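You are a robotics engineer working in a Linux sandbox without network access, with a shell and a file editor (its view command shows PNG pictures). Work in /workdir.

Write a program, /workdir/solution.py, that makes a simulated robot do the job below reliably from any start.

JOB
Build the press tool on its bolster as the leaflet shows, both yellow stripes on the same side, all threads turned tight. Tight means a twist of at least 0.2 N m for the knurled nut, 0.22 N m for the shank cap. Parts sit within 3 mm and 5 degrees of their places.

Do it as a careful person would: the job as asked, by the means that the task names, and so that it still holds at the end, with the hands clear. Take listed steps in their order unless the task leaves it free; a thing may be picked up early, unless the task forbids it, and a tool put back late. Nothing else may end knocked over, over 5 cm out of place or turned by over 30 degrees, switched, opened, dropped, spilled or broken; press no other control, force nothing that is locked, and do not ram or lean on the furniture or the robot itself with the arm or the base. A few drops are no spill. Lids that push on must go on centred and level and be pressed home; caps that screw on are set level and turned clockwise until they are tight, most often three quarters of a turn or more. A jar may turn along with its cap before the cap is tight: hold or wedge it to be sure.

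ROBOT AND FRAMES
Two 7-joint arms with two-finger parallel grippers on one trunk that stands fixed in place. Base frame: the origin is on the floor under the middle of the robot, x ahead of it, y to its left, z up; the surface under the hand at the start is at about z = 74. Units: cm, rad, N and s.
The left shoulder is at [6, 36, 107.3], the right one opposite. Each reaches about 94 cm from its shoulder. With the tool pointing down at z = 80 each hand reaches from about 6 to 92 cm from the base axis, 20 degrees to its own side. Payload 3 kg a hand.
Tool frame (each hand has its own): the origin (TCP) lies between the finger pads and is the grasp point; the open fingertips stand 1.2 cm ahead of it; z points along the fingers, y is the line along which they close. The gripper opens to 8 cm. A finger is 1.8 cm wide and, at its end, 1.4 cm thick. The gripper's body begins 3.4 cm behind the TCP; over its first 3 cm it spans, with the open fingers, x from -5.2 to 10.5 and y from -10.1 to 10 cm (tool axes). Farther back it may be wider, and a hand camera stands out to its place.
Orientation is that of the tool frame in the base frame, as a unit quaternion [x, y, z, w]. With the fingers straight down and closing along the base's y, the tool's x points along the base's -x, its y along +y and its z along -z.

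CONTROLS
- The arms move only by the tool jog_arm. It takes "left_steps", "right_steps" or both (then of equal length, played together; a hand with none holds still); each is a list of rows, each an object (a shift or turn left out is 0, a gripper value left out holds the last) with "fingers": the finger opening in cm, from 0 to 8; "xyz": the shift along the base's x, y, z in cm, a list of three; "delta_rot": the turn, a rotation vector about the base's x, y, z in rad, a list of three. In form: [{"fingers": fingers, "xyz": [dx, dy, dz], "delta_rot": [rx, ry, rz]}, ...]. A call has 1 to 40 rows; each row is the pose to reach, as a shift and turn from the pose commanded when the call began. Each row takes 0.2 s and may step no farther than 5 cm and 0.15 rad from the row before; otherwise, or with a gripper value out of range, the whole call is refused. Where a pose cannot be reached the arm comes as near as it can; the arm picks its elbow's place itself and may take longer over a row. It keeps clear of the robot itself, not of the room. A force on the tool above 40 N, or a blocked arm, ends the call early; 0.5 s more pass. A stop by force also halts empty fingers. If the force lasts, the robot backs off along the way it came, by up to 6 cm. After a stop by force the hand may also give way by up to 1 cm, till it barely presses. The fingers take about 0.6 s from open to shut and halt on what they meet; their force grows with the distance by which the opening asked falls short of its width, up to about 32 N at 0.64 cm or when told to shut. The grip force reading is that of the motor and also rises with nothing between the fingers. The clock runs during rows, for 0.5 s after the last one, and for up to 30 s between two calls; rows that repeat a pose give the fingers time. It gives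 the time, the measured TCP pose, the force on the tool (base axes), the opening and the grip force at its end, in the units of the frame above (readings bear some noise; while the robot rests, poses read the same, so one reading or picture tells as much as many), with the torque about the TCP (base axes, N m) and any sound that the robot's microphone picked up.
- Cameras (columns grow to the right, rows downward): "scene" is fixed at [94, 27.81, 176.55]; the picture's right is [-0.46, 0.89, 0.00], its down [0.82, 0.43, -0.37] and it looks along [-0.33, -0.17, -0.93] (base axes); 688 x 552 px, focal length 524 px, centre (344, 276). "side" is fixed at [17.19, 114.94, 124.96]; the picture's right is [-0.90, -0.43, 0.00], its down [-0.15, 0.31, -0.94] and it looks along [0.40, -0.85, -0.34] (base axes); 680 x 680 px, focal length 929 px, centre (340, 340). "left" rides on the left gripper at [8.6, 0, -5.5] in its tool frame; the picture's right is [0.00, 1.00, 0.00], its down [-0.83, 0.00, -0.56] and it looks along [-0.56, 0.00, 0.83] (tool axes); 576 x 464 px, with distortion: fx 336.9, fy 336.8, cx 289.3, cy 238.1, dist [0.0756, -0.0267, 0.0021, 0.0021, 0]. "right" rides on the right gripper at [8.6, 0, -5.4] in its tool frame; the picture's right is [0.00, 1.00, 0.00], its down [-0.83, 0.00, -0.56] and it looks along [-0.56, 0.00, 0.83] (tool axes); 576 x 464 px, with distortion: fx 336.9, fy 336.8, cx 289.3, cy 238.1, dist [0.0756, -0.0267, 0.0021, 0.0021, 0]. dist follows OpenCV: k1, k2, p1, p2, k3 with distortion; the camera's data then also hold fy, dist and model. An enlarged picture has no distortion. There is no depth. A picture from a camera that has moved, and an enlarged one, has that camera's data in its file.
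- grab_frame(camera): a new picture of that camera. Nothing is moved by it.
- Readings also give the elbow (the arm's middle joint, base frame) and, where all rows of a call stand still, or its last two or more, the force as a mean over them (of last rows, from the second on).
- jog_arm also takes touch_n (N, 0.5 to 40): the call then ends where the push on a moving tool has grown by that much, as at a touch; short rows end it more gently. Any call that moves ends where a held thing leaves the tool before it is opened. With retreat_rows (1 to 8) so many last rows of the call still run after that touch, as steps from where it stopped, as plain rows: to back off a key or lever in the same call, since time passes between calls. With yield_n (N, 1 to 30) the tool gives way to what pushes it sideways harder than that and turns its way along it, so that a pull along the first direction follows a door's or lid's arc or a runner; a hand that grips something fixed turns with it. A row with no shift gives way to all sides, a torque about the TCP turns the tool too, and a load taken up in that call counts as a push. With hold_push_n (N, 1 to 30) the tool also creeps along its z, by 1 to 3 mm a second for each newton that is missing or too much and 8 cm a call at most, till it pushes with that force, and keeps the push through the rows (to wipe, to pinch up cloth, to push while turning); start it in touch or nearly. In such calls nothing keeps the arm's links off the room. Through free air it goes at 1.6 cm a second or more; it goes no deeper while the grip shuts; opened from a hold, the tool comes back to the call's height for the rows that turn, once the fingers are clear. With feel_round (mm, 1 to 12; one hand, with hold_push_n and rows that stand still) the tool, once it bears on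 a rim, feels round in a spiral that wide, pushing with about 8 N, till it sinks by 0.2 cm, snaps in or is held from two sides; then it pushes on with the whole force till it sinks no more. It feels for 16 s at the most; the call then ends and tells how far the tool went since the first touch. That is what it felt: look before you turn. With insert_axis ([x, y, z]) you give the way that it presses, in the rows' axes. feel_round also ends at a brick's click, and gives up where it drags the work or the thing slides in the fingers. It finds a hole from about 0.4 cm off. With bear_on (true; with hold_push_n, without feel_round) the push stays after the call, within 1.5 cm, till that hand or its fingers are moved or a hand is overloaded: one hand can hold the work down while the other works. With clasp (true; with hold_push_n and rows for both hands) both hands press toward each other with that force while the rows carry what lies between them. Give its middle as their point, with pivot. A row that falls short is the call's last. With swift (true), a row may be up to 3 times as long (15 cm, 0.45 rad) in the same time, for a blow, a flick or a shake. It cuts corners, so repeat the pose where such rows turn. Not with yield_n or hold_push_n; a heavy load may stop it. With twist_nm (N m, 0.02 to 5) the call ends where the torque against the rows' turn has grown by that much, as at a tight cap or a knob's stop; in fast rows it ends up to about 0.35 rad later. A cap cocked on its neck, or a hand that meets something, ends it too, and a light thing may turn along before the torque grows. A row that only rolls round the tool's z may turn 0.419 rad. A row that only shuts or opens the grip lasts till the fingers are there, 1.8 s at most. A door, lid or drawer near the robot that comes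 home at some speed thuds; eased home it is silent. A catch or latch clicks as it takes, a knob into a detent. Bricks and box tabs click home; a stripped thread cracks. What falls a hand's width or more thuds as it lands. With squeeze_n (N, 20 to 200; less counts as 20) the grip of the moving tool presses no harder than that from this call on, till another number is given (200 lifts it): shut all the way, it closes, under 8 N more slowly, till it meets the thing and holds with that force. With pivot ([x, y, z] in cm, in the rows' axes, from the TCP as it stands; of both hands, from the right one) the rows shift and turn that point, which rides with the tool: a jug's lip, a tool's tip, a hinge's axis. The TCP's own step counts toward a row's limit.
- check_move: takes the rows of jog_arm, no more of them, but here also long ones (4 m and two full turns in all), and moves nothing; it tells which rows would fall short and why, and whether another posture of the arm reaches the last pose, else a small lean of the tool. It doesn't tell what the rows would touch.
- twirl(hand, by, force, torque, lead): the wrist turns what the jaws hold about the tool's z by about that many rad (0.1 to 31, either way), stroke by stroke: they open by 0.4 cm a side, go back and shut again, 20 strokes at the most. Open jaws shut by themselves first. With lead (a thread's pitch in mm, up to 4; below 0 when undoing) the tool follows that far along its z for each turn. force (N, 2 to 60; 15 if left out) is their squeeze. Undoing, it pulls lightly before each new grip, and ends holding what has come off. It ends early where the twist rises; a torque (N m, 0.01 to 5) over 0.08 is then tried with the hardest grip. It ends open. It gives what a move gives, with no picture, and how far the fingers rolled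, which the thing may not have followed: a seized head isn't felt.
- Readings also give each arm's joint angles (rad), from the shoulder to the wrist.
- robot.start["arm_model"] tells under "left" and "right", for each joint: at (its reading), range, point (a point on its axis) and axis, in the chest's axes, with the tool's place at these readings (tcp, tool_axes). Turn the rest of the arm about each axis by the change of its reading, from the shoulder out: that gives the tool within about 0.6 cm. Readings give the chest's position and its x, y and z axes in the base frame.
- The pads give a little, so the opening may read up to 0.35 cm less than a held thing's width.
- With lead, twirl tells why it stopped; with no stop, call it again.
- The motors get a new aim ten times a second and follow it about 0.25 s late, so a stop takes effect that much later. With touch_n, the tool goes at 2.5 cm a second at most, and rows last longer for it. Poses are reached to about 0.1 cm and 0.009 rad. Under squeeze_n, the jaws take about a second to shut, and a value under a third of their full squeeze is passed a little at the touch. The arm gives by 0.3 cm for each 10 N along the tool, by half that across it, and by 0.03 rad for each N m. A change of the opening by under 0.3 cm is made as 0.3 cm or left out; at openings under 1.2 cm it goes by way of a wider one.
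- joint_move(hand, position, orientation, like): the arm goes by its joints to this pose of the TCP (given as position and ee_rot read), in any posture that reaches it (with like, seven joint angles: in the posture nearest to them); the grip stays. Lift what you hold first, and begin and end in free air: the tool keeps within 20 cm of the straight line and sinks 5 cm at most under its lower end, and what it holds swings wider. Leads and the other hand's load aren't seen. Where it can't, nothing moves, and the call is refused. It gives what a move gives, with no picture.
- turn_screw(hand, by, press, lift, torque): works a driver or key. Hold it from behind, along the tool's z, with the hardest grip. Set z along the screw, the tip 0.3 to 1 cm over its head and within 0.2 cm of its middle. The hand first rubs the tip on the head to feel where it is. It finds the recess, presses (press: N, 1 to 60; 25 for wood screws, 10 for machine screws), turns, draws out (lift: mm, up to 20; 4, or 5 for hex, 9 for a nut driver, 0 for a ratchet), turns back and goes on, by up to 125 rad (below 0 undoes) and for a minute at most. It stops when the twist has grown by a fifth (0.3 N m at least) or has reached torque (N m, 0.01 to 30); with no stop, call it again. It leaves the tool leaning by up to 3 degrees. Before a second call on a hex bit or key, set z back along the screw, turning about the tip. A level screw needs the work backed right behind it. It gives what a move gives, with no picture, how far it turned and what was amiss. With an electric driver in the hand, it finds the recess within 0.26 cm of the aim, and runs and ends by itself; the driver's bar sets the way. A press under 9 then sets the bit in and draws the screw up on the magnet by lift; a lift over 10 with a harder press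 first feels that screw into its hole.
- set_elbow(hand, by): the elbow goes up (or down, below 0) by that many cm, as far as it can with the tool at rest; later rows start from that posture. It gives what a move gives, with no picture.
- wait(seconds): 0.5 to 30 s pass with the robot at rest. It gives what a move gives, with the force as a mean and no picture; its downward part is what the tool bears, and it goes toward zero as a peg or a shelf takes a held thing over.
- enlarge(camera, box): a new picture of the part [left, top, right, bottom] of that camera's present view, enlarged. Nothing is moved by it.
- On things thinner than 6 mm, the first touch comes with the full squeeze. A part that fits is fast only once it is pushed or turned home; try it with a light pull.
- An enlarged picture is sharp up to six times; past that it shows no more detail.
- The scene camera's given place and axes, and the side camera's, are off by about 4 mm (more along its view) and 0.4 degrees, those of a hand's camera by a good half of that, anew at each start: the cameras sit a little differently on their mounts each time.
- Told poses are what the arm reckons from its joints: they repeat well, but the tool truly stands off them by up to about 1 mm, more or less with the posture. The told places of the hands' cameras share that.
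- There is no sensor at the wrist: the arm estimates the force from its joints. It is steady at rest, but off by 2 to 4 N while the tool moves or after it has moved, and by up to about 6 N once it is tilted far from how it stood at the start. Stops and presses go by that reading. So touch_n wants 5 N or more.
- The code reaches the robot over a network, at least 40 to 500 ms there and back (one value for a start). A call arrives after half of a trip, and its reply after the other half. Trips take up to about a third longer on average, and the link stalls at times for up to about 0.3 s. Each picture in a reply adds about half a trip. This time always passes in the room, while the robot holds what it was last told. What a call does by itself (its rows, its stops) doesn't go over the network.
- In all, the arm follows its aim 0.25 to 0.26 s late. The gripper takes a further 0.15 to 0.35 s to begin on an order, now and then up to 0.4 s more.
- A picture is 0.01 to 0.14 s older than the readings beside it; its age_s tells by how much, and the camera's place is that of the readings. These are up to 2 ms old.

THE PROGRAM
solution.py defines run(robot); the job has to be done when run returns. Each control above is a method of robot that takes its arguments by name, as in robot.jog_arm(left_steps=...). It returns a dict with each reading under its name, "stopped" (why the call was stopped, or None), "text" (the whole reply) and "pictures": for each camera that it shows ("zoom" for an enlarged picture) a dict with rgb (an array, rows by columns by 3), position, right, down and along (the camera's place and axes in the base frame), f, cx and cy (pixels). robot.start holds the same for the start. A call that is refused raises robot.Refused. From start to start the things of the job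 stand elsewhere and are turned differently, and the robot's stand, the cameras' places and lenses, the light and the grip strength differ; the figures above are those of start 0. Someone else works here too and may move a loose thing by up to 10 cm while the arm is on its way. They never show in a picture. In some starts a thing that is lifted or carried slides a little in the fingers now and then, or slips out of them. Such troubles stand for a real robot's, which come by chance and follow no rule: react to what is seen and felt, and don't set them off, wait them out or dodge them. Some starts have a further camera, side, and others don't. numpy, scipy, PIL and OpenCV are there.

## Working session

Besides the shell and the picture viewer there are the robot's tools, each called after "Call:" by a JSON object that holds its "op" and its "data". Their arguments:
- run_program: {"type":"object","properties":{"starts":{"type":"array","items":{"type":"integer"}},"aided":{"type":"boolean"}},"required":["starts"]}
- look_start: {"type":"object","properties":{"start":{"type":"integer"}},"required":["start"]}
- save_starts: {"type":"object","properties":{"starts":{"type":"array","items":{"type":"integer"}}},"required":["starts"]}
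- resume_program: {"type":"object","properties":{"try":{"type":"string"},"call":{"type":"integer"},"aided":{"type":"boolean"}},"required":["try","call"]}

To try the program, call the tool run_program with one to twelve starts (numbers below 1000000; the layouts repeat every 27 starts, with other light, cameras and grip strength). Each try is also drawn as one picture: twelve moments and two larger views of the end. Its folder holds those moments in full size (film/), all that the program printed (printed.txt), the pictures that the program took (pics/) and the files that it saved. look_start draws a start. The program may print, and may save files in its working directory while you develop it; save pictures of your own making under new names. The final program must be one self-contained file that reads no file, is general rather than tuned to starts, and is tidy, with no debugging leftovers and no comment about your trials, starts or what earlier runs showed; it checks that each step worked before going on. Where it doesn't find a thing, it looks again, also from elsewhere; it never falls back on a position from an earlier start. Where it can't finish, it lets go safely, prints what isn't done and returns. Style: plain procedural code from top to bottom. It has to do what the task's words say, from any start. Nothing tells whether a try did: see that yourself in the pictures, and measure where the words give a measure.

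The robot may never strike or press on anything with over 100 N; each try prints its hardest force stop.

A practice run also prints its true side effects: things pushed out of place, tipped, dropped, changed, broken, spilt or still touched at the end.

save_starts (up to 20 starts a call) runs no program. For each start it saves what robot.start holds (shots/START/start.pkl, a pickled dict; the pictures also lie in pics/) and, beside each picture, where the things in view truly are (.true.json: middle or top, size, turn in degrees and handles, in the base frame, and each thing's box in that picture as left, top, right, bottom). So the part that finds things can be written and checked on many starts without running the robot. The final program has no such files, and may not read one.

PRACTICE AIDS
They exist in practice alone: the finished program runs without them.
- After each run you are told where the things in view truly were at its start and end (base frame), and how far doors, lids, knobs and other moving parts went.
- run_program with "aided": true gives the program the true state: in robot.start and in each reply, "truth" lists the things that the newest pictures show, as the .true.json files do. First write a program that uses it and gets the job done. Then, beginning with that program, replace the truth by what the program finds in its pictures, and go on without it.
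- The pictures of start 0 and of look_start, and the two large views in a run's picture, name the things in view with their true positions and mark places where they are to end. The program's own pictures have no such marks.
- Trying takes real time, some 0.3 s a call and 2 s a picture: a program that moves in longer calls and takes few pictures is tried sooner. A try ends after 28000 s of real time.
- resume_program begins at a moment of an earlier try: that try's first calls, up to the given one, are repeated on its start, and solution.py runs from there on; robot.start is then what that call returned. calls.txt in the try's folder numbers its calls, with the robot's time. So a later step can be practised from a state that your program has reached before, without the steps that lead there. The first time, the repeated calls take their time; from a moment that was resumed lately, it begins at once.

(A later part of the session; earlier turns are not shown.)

```bash
cd /workdir && wc -l src/*.py && cat src/7_handle.py
```

```text
  242 src/1_shapes.py
  165 src/2_fit.py
  118 src/3_arm.py
   48 src/4_look.py
  212 src/5_survey.py
  241 src/6_plan.py
  356 src/7_handle.py
  118 src/8_job.py
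 1500 total


# ---------------------------------------------------------------- moving about and measuring

TOUCH = 7.0


def at_height(pose, z):
    return raised(pose, z - pose[2, 3])


def others_than(thing):
    return [other for other in bench.things if other is not thing]


def safe_height():
    """A height at which the tool, with what it holds, clears all that stands on the bench."""
    hanging = norm(rig.load.held[:3, 3]) + 0.5 if rig.load else TIP
    return bench.height + max(RACK_FLOOR + HEIGHT["pillar"], HEIGHT["bolster"]) + hanging + 2.5


def fly(hand, goal, fingers=None):
    """Goes up, across and down to the goal."""
    here, safe = tool_pose(hand), safe_height()
    if here[2, 3] < safe - 0.5:
        go(hand, at_height(here, safe), stride=2.0)
    go(hand, at_height(goal, max(safe, goal[2, 3])), fingers=fingers)
    if goal[2, 3] < safe:
        go(hand, goal, stride=2.0)


def twist_of(hand):
    """How far the upper arm is rolled from its natural posture."""
    return abs(reading(hand, "joint angles")[2])


def park(hand):
    """Takes the hand out of the way, and lets the arm find its natural posture again."""
    side = SIDE_OF[hand]
    rest = hand_pose((36, 62 * side, 102), 0.7 * side)
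    if miss(hand, rest) > 2:
        fly(hand, rest)
    if twist_of(hand) > 0.3:
        with suppress(rig.robot.Refused):
            order("joint_move", hand=hand, position=rest[:3, 3].tolist(), like=[0.7 * side, -0.4, 0, 2.6, 0, 0.9, 0],
                  orientation=Rotation.from_matrix(rest[:3, :3]).as_quat().tolist())


def use(hand):
    """Gets this hand ready for work, and the other out of the way."""
    park(HANDS[hand == "left"])
    if twist_of(hand) > 1.2:
        log("   untwist", hand, reading(hand, "joint angles"))  #D
        park(hand)
    bench.hand = hand


def hiding(hand, view, things):
    """The shapes, with their poses, that may hide something from a hand's camera."""
    half = reading(hand, "gripper_width") / 2
    shapes = [([slab(1.9, 1.5, 0.01, -0.7, TIP + 0.05, 0, 0, side * (half + 0.72)),
                slab(2.2, 2.2, 0.01, -3.4, -0.6, 0, 0, side * (half + 1.75))], view.tool) for side in SIDES]
    near = [thing for thing in things if norm(thing.pose[:2, 3] - view.tool[:2, 3]) < 25]
    return shapes + [(SHAPES[thing.kind], thing.pose) for thing in near]


def sight(hand, thing, doubt, also=()):
    """Measures where a thing on the bench is. also holds further shapes, with their poses, that may hide it."""
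    view = look_at(hand, thing.kind, thing.pose, min(doubt, 1.5) + 0.3)
    others = hiding(hand, view, others_than(thing)) + list(also)
    ways = [thing.pose] + [flipped(thing.kind, thing.pose)] * (thing.kind == "nut" and doubt > 1)
    z_slack = 0.03 if doubt < 2 else 0.5
    fits = [fit_resting(thing.kind, way, view, doubt, min(0.25, doubt / 6), others, z_slack) for way in ways]
    pose, support = max(fits, key=lambda fit: fit[1])
    note("sight", thing.kind, pose, thing.pose, support, view)  #D
    check(support > 0.4, f"the {thing.kind} is not where it was")
    thing.pose = pose


def survey(steps):
    """Finds the bolster, the rack and the parts for the given steps: with the scene camera, then with the hands'."""
    wanted = ["bolster", "rack"] + [kind for kind, _ in steps]
    earlier, bench.things = bench.things, []
    find_things("scene", wanted, earlier)
    for bolster in things_of("bolster"):
        square_scene(bolster)
    for hand in HANDS:
        for y in (12, 40):
            if any(len(things_of(kind)) < wanted.count(kind) for kind in wanted):
                use(hand)
                fly(hand, hand_pose((62, y * SIDE_OF[hand], bench.height + 30), 0, -0.2), fingers=8)
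                find_things(hand, wanted, earlier)
    check(things_of("bolster"), "the bolster is not to be seen")
    bench.bolster = things_of("bolster")[0]
    bench.first = bench.first or [thing.pose for thing in others_than(bench.bolster)]
    log("== survey", len(bench.things), "things, height %.2f" % bench.height)  #D


def square_scene(bolster):
    """Measures the bolster with a hand, and corrects the scene camera and what it has found by the difference."""
    x, y, z = bolster.pose[:3, 3]
    hand = HANDS[int(y < 0)]
    use(hand)
    fly(hand, hand_pose((min(x - 5, 70), y, safe_height() + 4), 0), fingers=8)
    sight(hand, bolster, 2.8)
    shift = bolster.pose[:3, 3] - (x, y, z)
    for thing in others_than(bolster):
        thing.pose = shifted(thing.pose, shift)
    camera = camera_pose(rig.lens["scene"])
    rig.correction["scene"] = inv(camera) @ shifted(camera @ rig.correction["scene"], shift)
    bench.height += shift[2]


def sight_load():
    """Measures how the held part lies in the fingers, where it may have slid or turned since it was gripped."""
    hand, kind, gripped = rig.load.hand, rig.load.kind, rig.load.gripped
    view = look_at(hand, kind, tool_pose(hand) @ gripped @ level(0, 0, 0.16 * HEIGHT[kind]), 1.0)
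    shape, fingers, step = SHAPES[kind], hiding(hand, view, []), 0.05
    across, up = view.tool[:3, 1], (view.tool @ gripped)[:3, 2]
    axes = frame(view.tool[:3, 3], Rotation.from_matrix(np.c_[np.cross(across, up), across, up]).as_matrix())
    edges = visible_edges(shape, view.tool @ gripped, view, fingers)
    centred = settle([(view, edges)], view.tool @ gripped, axes, [1e-4, 0.03, 1e-4, 0.02, 1e-4, 0.01])[0]
    tries = [(axes @ frame(rotation=turn((0, pitch, 0))) @ inv(axes) @ centred, edges)
             for pitch in span(0.25, 1.5 * step / max(RADIUS[kind], norm(gripped[:3, 3])))]
    fits = []
    for slide, sideways in ((0.1, 0), (1.2, 0), (1.2, 0.8)):
        pose = search(view, tries, grid(span(sideways, step), [0], span(slide, step)) @ axes[:3, :3].T, step)[0][1]
        for reach in (0.1, 0.06):
            edges = visible_edges(shape, pose, view, fingers)
            pose, support = settle([(view, edges)], pose, axes, [sideways + 1e-4, 0.03, 0.2, 0.01, 0.05, 0.01], reach)
        fits.append((support - 0.15 * sideways - 0.04 * slide, pose))
    support, pose = max(fits, key=lambda fit: fit[0])
    note("held", kind, pose, view.tool @ gripped, support, view, visible_edges(shape, pose, view, fingers))  #D
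    check(support > 0.3, f"the {kind} is not seen in the fingers")
    rig.load.held = inv(view.tool) @ pose


def height_over(hand, kind, at):
    """Measures how far over its place on the bolster a part stands; infinite if it isn't seen there."""
    sight(hand, bench.bolster, 0.4, [(SHAPES[kind], bench.bolster.pose @ level(*at))])
    seat = bench.bolster.pose @ level(*at)
    view = look_at(hand, kind, raised(seat, 0.3), 1.2)
    others = hiding(hand, view, bench.things)
    tries = [raised(seat, z) for z in np.arange(0, ENTRY[kind] + 0.6, 0.5)]
    tries = [(pose, visible_edges(SHAPES[kind], pose, view, others)) for pose in tries]
    pose = search(view, tries, grid([0], [0], span(0.25, 0.05)), 0.1)[0][1]
    sights = [(view, visible_edges(SHAPES[kind], pose, view, others))]
    pose = settle(sights, pose, frame(pose[:3, 3]), [0.003, 0.003, 0.3, 0.003, 0.003, 0.003], 0.12)[0]
    support = settle(sights, pose, frame(pose[:3, 3]), [0.05, 0.05, 0.02, 0.03, 0.03, 0.003])[1]
    note("seated", kind, pose, seat, support, view, sights[0][1])  #D
    over = pose[2, 3] - seat[2, 3]
    flush = "button" in kind and over < SEATED  # Its empty hole has the same rim.
    return over if support > (0.63 if flush else 0.48) else np.inf


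# ---------------------------------------------------------------- handling the parts

# How far over its place a part first meets what it goes on or into.
ENTRY = {"dowel": 1.6, "die plate": 4.6, "large button": 1.4, "small button": 1.4, "guide": 3.2, "stripper": 2.4,
         "nut": 1.4, "pillar": 3.0, "spring": 8.4, "punch plate": 3.4, "thick punch": 6.8, "thin punch": 6.8,
         "cap": 2.1}
# How far over its place it has found all its pins and holes.
CAUGHT = {"dowel": 1.25, "die plate": 1.0, "large button": 1.1, "small button": 1.1, "guide": 1.0, "stripper": 0.55,
          "nut": 1.0, "pillar": 2.4, "spring": 3.0, "punch plate": 1.0, "thick punch": 0.66, "thin punch": 0.66,
          "cap": 0.85}
# How much of its height ends up in a hole, where the fingertips can't follow.
SUNK = {"large button": 1.4, "small button": 1.4, "thick punch": 6.8, "thin punch": 6.8}
PUSH_FITS = {"dowel", "large button", "small button"}
PITCH = {"nut": 0.125, "cap": 0.2}
SEATED = 0.16


def push_down(hand, z, force, idle):
    """Presses the tool straight down to the height z with at most that force, and eases off again. idle is the
    force that it reads in free air. Gives the height that it got to."""
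    place = aim = centre = tool_pose(hand)[:3, 3]
    # Under load the arm bends outward, which would cock the part; the aim leans inward to make up for it.
    inward = turn((0, 0, bearing(hand, place))) @ (-0.3, 0, 0)
    for _ in range(60):
        sunk, place = place[2] - tool_pose(hand)[2, 3], tool_pose(hand)[:3, 3]
        felt = reading(hand, "contact_force") - idle
        log("   push", place, felt, "short %.2f" % (place[2] - z))  #D
        if place[2] < z + 0.03 or felt[2] > force:
            break
        step = 0.4 if felt[2] < 3 and sunk > 0.1 and place[2] > z + 0.5 else 0.1 + force / 220
        centre = centre + (0.008 * felt[0], 0.008 * felt[1], -step)
        before, aim = aim, centre + inward * max(0, place[2] - aim[2])
        if jog(hand, [{"xyz": (aim - before).tolist()}]):
            rep(hand, "   push stopped")  #D
            return min(place[2], tool_pose(hand)[2, 3])
    jog(hand, [{"xyz": (place - aim).tolist()}])
    return place[2]


def line_up(hand, goal, points):
    """Corrects the tool until the given points of its frame are over where the goal has them."""
    for _ in range(4):
        go(hand, goal, stride=1.0)
        error = carry(tool_pose(hand), points) - carry(goal, points)
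        log("   line up", error[:, :2].ravel())  #D
        if norm(error[:, :2], axis=1).max() < 0.055:
            break


def take(thing, plan):
    """Picks a thing up, for a carry like the planned one. Leaves it if, seen closely, it allows no such carry."""
    hand, kind = plan.hand, thing.kind
    use(hand)
    fly(hand, at_height(plan.pick, safe_height()), fingers=8)
    try:
        sight(hand, thing, 1.6)
    except Trouble:
        bench.mirages.append(thing)
        raise
    plan = plan_carry(kind, thing.pose, plan.goal, others_than(thing), [hand])
    if not plan:
        return
    log("== take", kind, hand, "tilt %.0f cost %.1f" % (np.degrees(norm(lean_and_yaw(hand, plan.pick)[0])), plan.total), "" if is_upright(thing.pose) else "fallen, put tilt %.0f" % np.degrees(norm(lean_and_yaw(hand, plan.put)[0])))  #D
    grip = inv(thing.pose) @ plan.pick
    go(hand, at_height(plan.pick, tool_pose(hand)[2, 3]), fingers=open_for(plan.width))
    middle = middle_of(kind, thing.pose)[2]
    top = middle + (middle - bench.height if is_sideways(thing.pose) else HEIGHT[kind] / 2)
    go(hand, at_height(plan.pick, top + TIP + 1.3), touch_n=TOUCH)
    sight(hand, thing, 0.4)
    move(hand, thing.pose @ grip, stride=0.5, touch_n=TOUCH)
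    check(miss(hand, thing.pose @ grip) < 0.35, f"the fingers don't get round the {kind}")
    home = thing.pose @ level(0, 0, 0, plan.skew)
    held = inv(tool_pose(hand)) @ home
    stopped = set_fingers(hand, 0)
    rep(hand, "gripped %s %.2f" % (kind, miss(hand, thing.pose @ grip)))  #D
    width = reading(hand, "gripper_width")
    check(not stopped and 0.3 * plan.width < width < plan.width + 0.4, f"the fingers missed the {kind}")
    held = shifted(held, (0, -carry(held, (0, 0, grip[2, 3]))[1], 0))
    rig.load = SimpleNamespace(kind=kind, gripped=held, held=held, home=home, **vars(plan))
    bench.things, bench.taken = others_than(thing), home
    go(hand, raised(tool_pose(hand), 3.5), stride=0.6)


def tool_for(goal, like):
    """The tool pose that brings the held part to the goal; a round part leaves the tool turned like the given pose."""
    if rig.load.kind in ROUND:
        goal = goal @ level(0, 0, 0, yaw_of(inv(goal) @ like @ rig.load.held))
    return goal @ rig.load.lean @ inv(rig.load.held)


def lower(goal, like, entry, force):
    """Lowers the held part from over its entry to the goal. Gives how far over the goal it stays."""
    hand, kind, held = rig.load.hand, rig.load.kind, rig.load.held
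    tool = tool_for(goal, like)
    reach = 0 if kind in ROUND else 0.7 * RADIUS[kind]
    line_up(hand, raised(tool, entry + 0.5), carry(held, [(side * reach, 0, 0) for side in SIDES]))
    idle = reading(hand, "contact_force")
    tips = carry(inv(held), [(side * PAD_HALF, 0, TIP) for side in SIDES])[:, 2].min()
    lowest = raised(tool, max(0, SUNK.get(kind, 0) + 0.08 - tips) if entry > 2 or force > 12 else 0)
    move(hand, lowest, stride=0.5, touch_n=TOUCH)
    rep(hand, "down")  #D
    return push_down(hand, lowest[2, 3], force, idle) - tool[2, 3]


def let_go():
    hand = rig.load.hand
    set_fingers(hand, open_for(rig.load.width))
    rise = HEIGHT[rig.load.kind] - norm(rig.load.held[:3, 3]) + TIP + 2.5
    rig.load = None
    go(hand, raised(tool_pose(hand), max(rise, 4)), stride=1.0)


def set_down(goal, like):
    """Sets the held part down on the table, or back in the rack."""
    hand, kind = rig.load.hand, rig.load.kind
    entry = 2.0 if goal[2, 3] > bench.height + 0.4 else 0.3
    fly(hand, raised(tool_for(goal, like), entry + 2))
    with suppress(Trouble):
        sight_load()
    lower(goal, like, entry, 5)
    bench.things.append(SimpleNamespace(kind=kind, pose=goal))
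    let_go()


def put_on(at):
    """Puts the held part on the bolster as far as the fingers can take it."""
    hand, kind, like = rig.load.hand, rig.load.kind, rig.load.put
    fly(hand, raised(tool_for(bench.bolster.pose @ level(*at), like), ENTRY[kind] + 2))
    for offset in ((0, 0), (0, 0), (0.12, 0), (-0.12, 0), (0, 0.12), (0, -0.12)):
        if kind != "punch plate":
            sight(hand, bench.bolster, 0.8, [(SHAPES[kind], tool_pose(hand) @ rig.load.held)])
        sight_load()
        seat = bench.bolster.pose @ level(*at) @ level(*offset, 0)
        over = lower(seat, like, ENTRY[kind], 22 if kind in PUSH_FITS else 7 if kind in PITCH else 12)
        log("   over the seat %.2f" % over)  #D
        if over < CAUGHT[kind]:
            bench.over = over
            return let_go()
        go(hand, at_height(tool_pose(hand), tool_for(seat, like)[2, 3] + ENTRY[kind] + 2), stride=1.0)
    raise Trouble(f"the {kind} does not go on")


def come_over(hand, tool, height, fingers, kind, at):
    """Brings the hand to that height over a tool pose at the bolster. Gives the pose as measured from there."""
    if hand != bench.hand or miss(hand, tool) > 10:
        use(hand)
        fly(hand, raised(tool, height), fingers=fingers)
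    go(hand, raised(tool, height), fingers=fingers)
    local = inv(bench.bolster.pose) @ tool
    sight(hand, bench.bolster, 0.6, [(SHAPES[kind], raised(bench.bolster.pose @ level(*at), bench.over))])
    return bench.bolster.pose @ local


def press_home(kind, at, force):
    """Presses a part home with the shut fingertips, and feels how far over its place it stays."""
    hand, tool = plan_press(kind, bench.bolster.pose @ level(*at), bench.things)
    tool = come_over(hand, tool, bench.over + 3, 0, kind, at)
    line_up(hand, raised(tool, bench.over + 0.8), [(0, 0, TIP)])
    idle = reading(hand, "contact_force")
    move(hand, tool, stride=0.5, touch_n=TOUCH)
    bench.over = push_down(hand, tool[2, 3] - 0.3, force, idle) - tool[2, 3]
    log("   pressed to %.2f" % bench.over)  #D
    go(hand, raised(tool, bench.over + 3.5), stride=1.0)
    set_fingers(hand, 6)


def spin(hand, angle, fingers, sink, **options):
    """Sets the fingers, then turns the tool clockwise about the upright through its TCP while it sinks."""
    upright = tool_pose(hand)[2, 2] < -0.999
    shares = np.linspace(0, 1, int(np.ceil(abs(angle) / (0.35 if upright else 0.12))) + 1)[1:]
    rows = [{"xyz": [0, 0, -sink * share], "delta_rot": [0, 0, -angle * share]} for share in shares]
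    before = tool_pose(hand)
    stopped = jog(hand, [{"fingers": float(fingers)}] + rows, swift=bool(upright), **options)
    rep(hand, "spin %.2f of %.2f" % (-turn_between(before, tool_pose(hand))[2], angle))  #D
    return stopped, -turn_between(before, tool_pose(hand))[2]


def tighten(kind, at):
    """Runs a threaded part down stroke by stroke, and turns it on till the hardest grip slides over it."""
    hand, tool, stroke = plan_strokes(kind, bench.bolster.pose @ level(*at), bench.things)
    log("== tighten", kind, hand, "tilt %.0f stroke %.1f" % (np.degrees(norm(lean_and_yaw(hand, tool)[0])), stroke))  #D
    opening, lead = open_for(GRIPS[kind][1][0]), PITCH[kind] / (2 * np.pi)
    tool = come_over(hand, tool, bench.over + 3.5, opening, kind, at)
    line_up(hand, raised(tool, bench.over + 3), [(0, 0, 0)])
    go(hand, raised(tool, bench.over), stride=0.5, touch_n=TOUCH)
    left, stalls = bench.over / lead, 0
    while stalls < 2:
        check(left > -25, f"the {kind} does not get tight")
        stopped, turned = spin(hand, stroke, 0, lead * stroke * (left > 0) + 0.08, twist_nm=0.28)
        left -= turned
        bench.over = max(0, left) * lead
        stalls = stalls + 1 if stopped and turned < 0.8 else 0
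        if stopped:
            set_fingers(hand, opening)
            go(hand, raised(tool, bench.over))
            if stalls:
                spin(hand, min(stroke, 1.2), 0, 0)
                spin(hand, -min(stroke, 1.2), opening, 0)
        else:
            spin(hand, -stroke, opening, -0.08)
    go(hand, raised(tool, 4.3), stride=1.0)
```

```bash
cd /workdir && cat src/8_job.py src/3_arm.py && cat e14.py e15.py e4.py && grep -n "def plan_strokes" -A32 src/6_plan.py && grep -n "GRIPS" -A14 src/6_plan.py | head -60
```

```text
# ---------------------------------------------------------------- the job

# How loath to stand a pin on the bare table.
WOBBLY = {"dowel": 0.2, "thick punch": 0.3, "pillar": 0.5, "thin punch": 4}


def fetch(kind, at):
    """Picks up a part for this place. One that can't go there in one carry is first set down elsewhere,
    and so is what stands in its way."""
    for _ in range(10):
        parts = things_of(kind)
        check(parts, f"no {kind} is to be seen")
        seat = bench.bolster.pose @ level(*at)
        goal = raised(seat, 0.8 * (kind in SUNK))
        plans = [(plan_carry(kind, part.pose, goal, others_than(part)), part) for part in parts]
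        plan, part = min(plans, key=lambda pair: pair[0].total if pair[0] else np.inf)
        if plan and kind == "punch plate":  # In the fingers it hides the bolster, so that is measured first.
            use(plan.hand)
            fly(plan.hand, raised(plan.put, ENTRY[kind] + 2), fingers=8)
            sight(plan.hand, bench.bolster, 0.8)
        take(*((part, plan) if plan else plan_detour(parts, goal)))
        if rig.load and plan:
            return
        if rig.load:
            set_down(rig.load.put @ inv(rig.load.lean @ rig.load.grip), rig.load.put)
    raise Trouble(f"the {kind} can't be brought to its place")


def plan_detour(parts, goal):
    """A thing to set down elsewhere, with the plan for it: one of the parts, or what blocks it or its goal."""
    choices = []
    for part in parts:
        ends = np.array([part.pose[:2, 3], goal[:2, 3]])
        near = sorted((thing for thing in others_than(part) if thing.kind in GRIPS),
                      key=lambda thing: norm(thing.pose[:2, 3] - ends, axis=1).min() - HEIGHT[thing.kind])[:7]
        choices += [(part, blockers) for count in range(4) for blockers in combinations(near, count)]
    for part, blockers in sorted(choices, key=lambda choice: sum(1 + WOBBLY.get(thing.kind, 0) for thing in choice[1])):
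        rest = [thing for thing in others_than(part) if not any(thing is blocker for blocker in blockers)]
        plan = plan_stopover(part.kind, part.pose, goal, rest)
        if plan and not blockers:
            return part, plan
        for blocker in blockers if plan else ():
            place = bench.bolster.pose @ level(*dict(STEPS)[blocker.kind])
            plan = plan_stopover(blocker.kind, blocker.pose, raised(place, 6), others_than(blocker))
            if plan:
                return blocker, plan
    raise Trouble(f"no hand can get at the {parts[0].kind}")


def see_home(kind, at):
    """Sees to it that the part on the bolster sits home, and is tight if it has a thread."""
    due = kind in PITCH or kind in PUSH_FITS
    for attempt, force in enumerate((30, 38, 45, 45, 45)):
        if not due:
            bench.over = height_over(bench.hand, kind, at)
            check(bench.over < np.inf, f"the {kind} is not seen on the bolster")
            if bench.over < SEATED + 0.03 * attempt:
                return
        if kind in PITCH:
            tighten(kind, at)
        else:
            press_home(kind, at, force)
        due = kind in PUSH_FITS and bench.over > SEATED and attempt < 3
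    raise Trouble(f"the {kind} stays {bench.over:.1f} cm over its place")


def do_step(kind, at, still_needed):
    """Builds a part in. If too few of its kind lie on the bench, one may be on the bolster already."""
    if bench.over < np.inf or len(things_of(kind)) < still_needed:
        hand, tool = plan_press(kind, bench.bolster.pose @ level(*at), bench.things)
        use(hand)
        fly(hand, raised(tool, 7), fingers=8)
        bench.over = min(bench.over, height_over(hand, kind, at))
    if bench.over == np.inf:
        fetch(kind, at)
        put_on(at)
    see_home(kind, at)
    build_on(kind, at)
    bench.over = np.inf


def get_clear():
    """Puts back what a hand still holds, and parks both hands."""
    order("wait", seconds=1)
    if rig.load and reading(rig.load.hand, "gripper_width") > 0.3:
        rig.load.lean = np.eye(4)
        set_down(rig.load.home, rig.load.pick)
    rig.load = None
    for hand in HANDS:
        if reading(hand, "gripper_width") < 7.7:
            set_fingers(hand, open_for(reading(hand, "gripper_width")))
        park(hand)


def run(robot):
    set_up(robot)
    for hand in HANDS:
        calibrate(hand)
    steps, troubles = list(STEPS), []
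    while steps and len(troubles) < 18 and troubles.count(len(steps)) < 6:
        try:
            get_clear()
            survey(steps if bench.over == np.inf else steps[1:])
            while steps:
                kind, at = steps[0]
                log("==== step", len(STEPS) - len(steps), kind, "t", rig.readings["t"], "call", _CALLS[0])  #D
                save_step(len(STEPS) - len(steps))  #D
                do_step(kind, at, sum(step[0] == kind for step in steps))
                steps.pop(0)
        except (Trouble, robot.Refused) as trouble:
            print(f"Trouble at the {steps[0][0]}: {trouble}")
            log("!!!! TROUBLE", steps[0][0], trouble, "t", rig.readings["t"], "call", _CALLS[0])  #D
            troubles.append(len(steps))
    with suppress(Trouble, robot.Refused):
        get_clear()
    print("Not built in: " + ", ".join(kind for kind, _ in steps) if steps else "The press tool is built.")


# ---------------------------------------------------------------- the arms

HANDS = ("left", "right")
SIDE_OF = {"left": 1, "right": -1}
POINT_DOWN = np.diag([-1.0, 1.0, -1.0])
ROLL_MIDDLE = 0.785

rig = SimpleNamespace(robot=None, readings=None, shoulder={}, mount={}, correction={}, lens={}, load=None)


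class Trouble(Exception):
    """A step did not work."""


def check(condition, trouble):
    if not condition:
        raise Trouble(trouble)


def order(control, **arguments):
    reply = getattr(rig.robot, control)(**arguments)
    _CALLS[0] += 1  #D
    if "left_position" in reply:
        rig.readings = reply
    return reply


def reading(hand, name):
    return np.array(rig.readings[f"{hand}_{name}"])


def tool_pose(hand):
    return frame(reading(hand, "position"), Rotation.from_quat(reading(hand, "ee_rot")).as_matrix())


def camera_pose(picture):
    axes = np.c_[picture["right"], picture["down"], picture["along"]]
    return frame(picture["position"], Rotation.from_matrix(axes).as_matrix())


def set_up(robot):
    rig.robot, rig.readings = robot, robot.start
    for hand in HANDS:
        rig.shoulder[hand] = np.add(robot.start["chest position"], robot.start["arm_model"][hand]["point"][0])
        rig.lens[hand] = robot.start["pictures"][hand]
        rig.mount[hand] = inv(tool_pose(hand)) @ camera_pose(rig.lens[hand])
        rig.correction[hand] = np.eye(4)
    rig.lens["scene"] = robot.start["pictures"]["scene"]
    rig.correction["scene"] = np.eye(4)


def hand_pose(position, yaw, tilt=0.0):
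    """A tool pose. The camera is on the side opposite to the yaw; tilt swings the fingers away from it."""
    return frame(position, turn((0, 0, yaw)) @ turn((0, -tilt, 0)) @ POINT_DOWN)


def bearing(hand, position):
    """The direction in which a place lies from the hand's shoulder."""
    return np.arctan2(position[1] - rig.shoulder[hand][1], position[0] - rig.shoulder[hand][0])


def lean_and_yaw(hand, pose):
    """Splits the tool's orientation into a lean and a yaw, counted the way the wrist can roll."""
    axis = np.cross((0, 0, -1), pose[:3, 2])
    lean = axis / (norm(axis) + 1e-12) * np.arctan2(norm(axis), -pose[2, 2])
    middle = bearing(hand, pose[:3, 3]) - SIDE_OF[hand] * ROLL_MIDDLE
    return lean, middle + wrap(yaw_of(turn(-lean) @ pose[:3, :3] @ POINT_DOWN) - middle)


def path_between(hand, start, goal, stride):
    (lean_a, yaw_a), (lean_b, yaw_b) = lean_and_yaw(hand, start), lean_and_yaw(hand, goal)
    swing = np.hypot(norm(lean_b - lean_a), yaw_b - yaw_a)
    count = int(max(1, np.ceil(norm(goal[:3, 3] - start[:3, 3]) / stride), np.ceil(swing / 0.13)))
    return [frame(start[:3, 3] + share * (goal[:3, 3] - start[:3, 3]),
                  turn(lean_a + share * (lean_b - lean_a)) @ turn((0, 0, yaw_a + share * (yaw_b - yaw_a))) @ POINT_DOWN)
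            for share in np.arange(1, count + 1) / count]


def move(hand, *goals, stride=4.0, fingers=None, **options):
    """Takes the tool through the goals in straight lines. Gives why it was stopped, or None."""
    path = [tool_pose(hand)]
    for goal in goals:
        path += path_between(hand, path[-1], goal, stride)
    start = path.pop(0)
    while path:
        rows = []
        while path and len(rows) < 40 and norm(turn_between(start, path[0])) < 2.9:
            pose = path.pop(0)
            rows.append({"xyz": (pose[:3, 3] - start[:3, 3]).tolist(), "delta_rot": turn_between(start, pose).tolist()})
        if fingers is not None:
            rows[0]["fingers"] = float(fingers)
        stopped = jog(hand, rows, **options)
        if stopped or miss(hand, pose) > 1.5:
            return stopped or "the arm fell short"
        start = tool_pose(hand)
    return None


def go(hand, *goals, **options):
    """A move that must not be stopped."""
    stopped = move(hand, *goals, **options)
    check(not stopped, stopped)


def miss(hand, goal):
    """How far the tool is from the goal; a rad counts as 10 cm."""
    pose = tool_pose(hand)
    return max(norm(goal[:3, 3] - pose[:3, 3]), 10 * norm(turn_between(pose, goal)))


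def jog(hand, rows, **options):
    return order("jog_arm", **{f"{hand}_steps": rows}, **options)["stopped"]


def set_fingers(hand, opening):
    return jog(hand, [{"fingers": float(opening)}])
_RIB={'N':32}
def ribs(view,pose,N=None):
    c=pose[:3,3]; e=view.camera[:3,3]-c; a=np.arctan2(e[1],e[0])+np.radians(np.arange(-50,50.1,.5))
    P=np.array([np.c_[c[0]+1.21*np.cos(a),c[1]+1.21*np.sin(a),np.full(len(a),c[2]+z)] for z in np.linspace(.8,1.45,12)])
    u=project(view,P).astype(np.float32); g=cv2.remap(view.tones,u[...,0],u[...,1],cv2.INTER_LINEAR).mean((0,2)); g=(g-np.polyval(np.polyfit(a-a.mean(),g,3),a-a.mean()))*np.hanning(len(a))
    C={n:(g*np.exp(1j*n*a)).sum() for n in range(14,50)}
    N=N or max(C,key=lambda n:abs(C[n]))
    return N,np.angle(C[N])/N,abs(C[N])
def nut_yaw(h,seat):
    sight(h,bench.bolster,.4,[(SHAPES['nut'],seat)]); seat=bench.bolster.pose@level(*_RIB['at'])
    view=look(h,carry(seat,(0,0,1)),1.8)
    pose=settle([(view,visible_edges(SHAPES['nut'],seat,view,hiding(h,view,[])))],seat,frame(seat[:3,3]),[.1,.1,.001,.001,.001,.001],.12)[0]
    N,y,amp=ribs(view,pose,_RIB.get('N')); _RIB['N']=N; y-=yaw_of(bench.bolster.pose); _RIB.setdefault('y',y)
    return round(float(-np.degrees(wrap(N*(y-_RIB['y']))/N)),1)
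def ready(robot,run,n=9):
    restore(robot,run,n); bench.bolster=things_of('bolster')[0]
    kind,at=STEPS[n-1]; seat=bench.bolster.pose@level(*at); _RIB['at']=at
    del SHAPES['bolster'][-3:]
    h,tool,stroke=plan_strokes(kind,seat,bench.things); bench.over=0
    tool=come_over(h,tool,3.5,3.65,kind,at); line_up(h,raised(tool,3),[(0,0,0)]); go(h,tool,stride=.5,touch_n=7)
    return h,tool,bench.bolster.pose@level(*at)
def rolls(h,a,n,**o): return jog(h,[{'delta_rot':[0,0,-a*(i+1)/n]} for i in range(n)],**o)
def run(robot):
    h,tool,seat=ready(robot,'046_start146'); op=3.65
    print('start',nut_yaw(h,seat),flush=True)
    def back(T=tool): set_fingers(h,op); go(h,T)
    def trial(name,T,act,n=6):
        back(); y=nut_yaw(h,seat)
        for k in range(8):
            back(raised(tool,-.3)); rolls(h,1.24,3); set_fingers(h,0); rolls(h,-1.24,3); back()
            if abs(nut_yaw(h,seat)-y)>1.5: break
        back(T); spin(h,1.3,0,0); back(T); out=[]
        for i in range(n):
            act(); back(); out.append(nut_yaw(h,seat)); go(h,T)
        print(name,'undo',k,out,p6(bench.bolster.pose)[[0,1,5]],flush=True)
    def fast(): set_fingers(h,0); rolls(h,2.9,7,swift=True)
    def faster(): set_fingers(h,0); rolls(h,2.9,4,swift=True)
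    def mid(): set_fingers(h,0); rolls(h,1.75,15)
    def jerky(): set_fingers(h,0); jog(h,[{'delta_rot':[0,0,-.41*(i//2+1)]} for i in range(14)])
    trial('mid',tool,mid); trial('mid deep',raised(tool,-.3),mid)
    trial('fast',tool,fast); trial('fast deep',raised(tool,-.3),fast)
    trial('fast',tool,fast); trial('fast deep',raised(tool,-.3),fast)
    try: trial('faster deep',raised(tool,-.3),faster)
    except robot.Refused as e: print(e)
    for name,fingers,dz in (('free',op,0),('tight',0,0),('tight',0,-.3)):
        th,seq=.1+.18*(fingers==0),[]; back(raised(tool,dz))
        for i in range(20):
            st,a=spin(h,1.0,fingers,0,twist_nm=round(th,3)); seq.append(round(th,2)); th=max(.02,th+(.03 if st else -.03)); back(raised(tool,dz))
        print(name,dz,'median threshold %.2f'%np.mean(seq[3:]),nut_yaw(h,seat),flush=True)
def restore(robot,run,n):
    import pickle
    b,r,s,h,c=pickle.load(open(f'/workdir/runs/{run}/step{n:02d}.pkl','rb')); bench.__dict__.update(b); rig.__dict__.update(r); SHAPES['bolster'][:]=s; HEIGHT['bolster']=h
    rig.robot=robot; rig.readings=robot.start
def show(h,tag=''):
    r=rig.readings; print(tag,r[h+'_position'],'q',r[h+'_joint angles'],'elbow',r[h+'_elbow'],r['stopped'] if 'stopped' in r else '', ' '.join(l for l in r.get('text','').split('\n') if not l.startswith(('left','right','chest','t:')))[:400])
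225:def plan_strokes(kind, pose, things):
226-    """The hand, its first pose and the clockwise stroke with which a threaded part is best turned."""
227-    options = []
228-    for tilt in TILTS:
229-        way = grips_of(kind, tilt)[0]
230-        for hand in HANDS:
231-            tools = [pose @ level(0, 0, 0, yaw) @ way.grip for yaw in YAWS]
232-            costs = np.array([cost_of(hand, tool, open_for(way.width), things) for tool in tools])
233-            for count in (17, 13, 10, 7, 5):
234-                worst = np.max([np.roll(costs, shift) for shift in range(count + 1)], 0)
235-                cost = worst.min() + 12 * abs(tilt) + 30 / count + (hand != bench.hand)
236-                options.append((cost, hand, tools[worst.argmin()], count * YAWS[1]))
237-        cost, hand, tool, stroke = min(options, key=lambda option: option[0])
238-        if cost < 12 * abs(tilt) + 4:
239-            break
240-    check(cost < np.inf, f"no hand can turn the {kind}")
241-    return hand, tool, stroke
7:GRIPS = {
8-    "dowel": (4.0, {0: 1.0}), "die plate": (1.32, {0: 5.6, np.pi: 5.6}),
9-    "large button": (1.8, {0: 2.2}), "small button": (1.8, {0: 1.4}),
10-    "guide": (1.3, {0: 5.6, np.pi: 5.6, np.pi / 2: 2.2, -np.pi / 2: 2.2}),
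11-    "stripper": (1.3, {0: 5.6, np.pi: 5.6}), "nut": (1.6, {0: 2.45}), "pillar": (10.3, {0: 1.6}),
12-    "spring": (5.3, {0: 2.8}), "punch plate": (1.35, {0: 5.2, np.pi: 5.2}),
13-    "thick punch": (7.8, {0: 1.9}), "thin punch": (7.8, {0: 1.2}), "cap": (4.6, {0: 2.5}),
14-}
15-TILTS = np.radians([0, 6, -6, 12, -12, 18, -18, 23, -23, -27, -31, -36])
16-ROUGH_TILTS = np.r_[TILTS, np.radians([27, -41, -46, -50])]
17-YAWS = np.arange(36) * np.pi / 18
18-TIP, PAD_HALF = 1.2, 0.88
19-WRIST_BEHIND, WRIST_ASIDE, ARM_LENGTH = 20.7, 8.8, 71.94
20-PLAY = 0.6
21-
--
107:    height, widths = GRIPS[kind]
108-    if height < 2:
109-        height += tips_below(hand_pose((0, 0, 0), 0, tilt)) - TIP
110-    ways = [(height, yaw, width, 0, 0) for yaw, width in widths.items()]
111-    if rough and kind not in ROUND:
112-        ways += [(height, yaw, width / np.cos(skew) + 2 * PAD_HALF * np.tan(abs(skew)), skew, 18 * abs(skew))
113-                 for yaw, width in widths.items() for skew in (-0.44, -0.22, 0.22, 0.44)]
114-        ways += [(height, np.pi / 2 * side, 7.6, 0, 3) for side in SIDES if kind in ("die plate", "stripper")]
115-        ways += [(height + 1.56, yaw, 4.4, 0, 5) for yaw in YAWS[::3] if kind == "punch plate"]
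116-    return [way_of(hand_pose((0, 0, z), yaw, tilt), width, cost + 12 * abs(tilt), skew)
117-            for z, yaw, width, skew, cost in ways]
118-
119-
120-def rightings_of(kind, pose):
121-    """The ways to tip a fallen part a quarter turn toward upright: the hand meets it leaning over one end, and swings
--
126:    width = GRIPS[kind][1][0] if kind in ROUND else 2 * half_width
127-    lying = frame((half_length, 0, depth)) @ inv(frame(middle_of(kind, pose), heading)) @ pose
128-    tipping = np.arctan2(depth, half_length)
129-    ways = []
130-    for angle, short, cost in ((np.pi / 2, 0, 0), (np.pi / 2, tipping / 4, 1), (np.pi / 2, tipping / 2, 2), (0, 0, 30)):
131-        end = nudge([0, 0, 0, 0, -angle, 0]) @ lying
132-        rest = np.eye(4) if is_upright(end) else frame((0, 0, end[2, 3]), end[:3, :3])
133-        for yaw, tilt in grid([0, np.pi], ROUGH_TILTS):
134-            tool = hand_pose((max(half_length, 2 * half_length - 1.2), 0, 0), yaw, tilt)
135-            tool = raised(tool, max(depth, 2 * depth - 2.4, tips_below(tool) + 0.1))
136-            swing = nudge([0, 0, 0, 0, short - angle, 0])
137-            swing = raised(swing, max(0, tips_below(swing @ tool) + 0.1 - (swing @ tool)[2, 3]))
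138-            last_tilt = np.arccos(np.clip(-(swing @ tool)[2, 2], -1, 1))
139-            if last_tilt < 0.95 and width < 7.7:
140-                ways.append(way_of(inv(lying) @ tool, width, cost + 6 * (tilt ** 2 + last_tilt ** 2),
```

```bash
cd /workdir && cat build.py p1.py && ls runs | tail -40
```

```text
import glob,sys,re
src=''.join(open(f).read() for f in sorted(glob.glob('/workdir/src/[0-9]*.py')))
dbg=open('/workdir/dbg.py').read()
i=src.rindex('\n\n# ------',0,src.index('def turn('))
open('/workdir/lib.py','w').write(src+'\n\n'+dbg)
if len(sys.argv)>1:
    if sys.argv[1]=='final': out=''.join(l for l in src.splitlines(True) if not l.rstrip().endswith('#D'))
    else: out=src+'\n\n'+dbg+''.join('\n\n'+open(f).read() for f in sys.argv[1:] if f!='debug')
    open('/workdir/solution.py','w').write(out)
import re
def sub(f,a,b):
    s=open('src/'+f).read(); assert s.count(a)==1,(f,a,s.count(a)); open('src/'+f,'w').write(s.replace(a,b))
def subdef(f,name,new):
    s=open('src/'+f).read(); i=s.index('def '+name+'('); m=re.search(r'\n\n\n',s[i:]); j=i+m.start() if m else len(s.rstrip('\n'))
    open('src/'+f,'w').write(s[:i]+new.strip('\n')+s[j:])
046_start147
046_start150
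046_start151
046_start152
046_start153
047_start138
048_start138
049_start137
050_start163
050_start168
050_start169
050_start171
050_start176
050_start20
050_start21
050_start22
050_start23
050_start24
050_start25
050_start26
052_start21
053_start21
054_start24
054_start26
055_start189
055_start197
055_start38
055_start42
055_start43
055_start47
055_start48
055_start49
055_start50
055_start51
055_start52
055_start53
056_start49
057_start49
058_start49
059_start49
```

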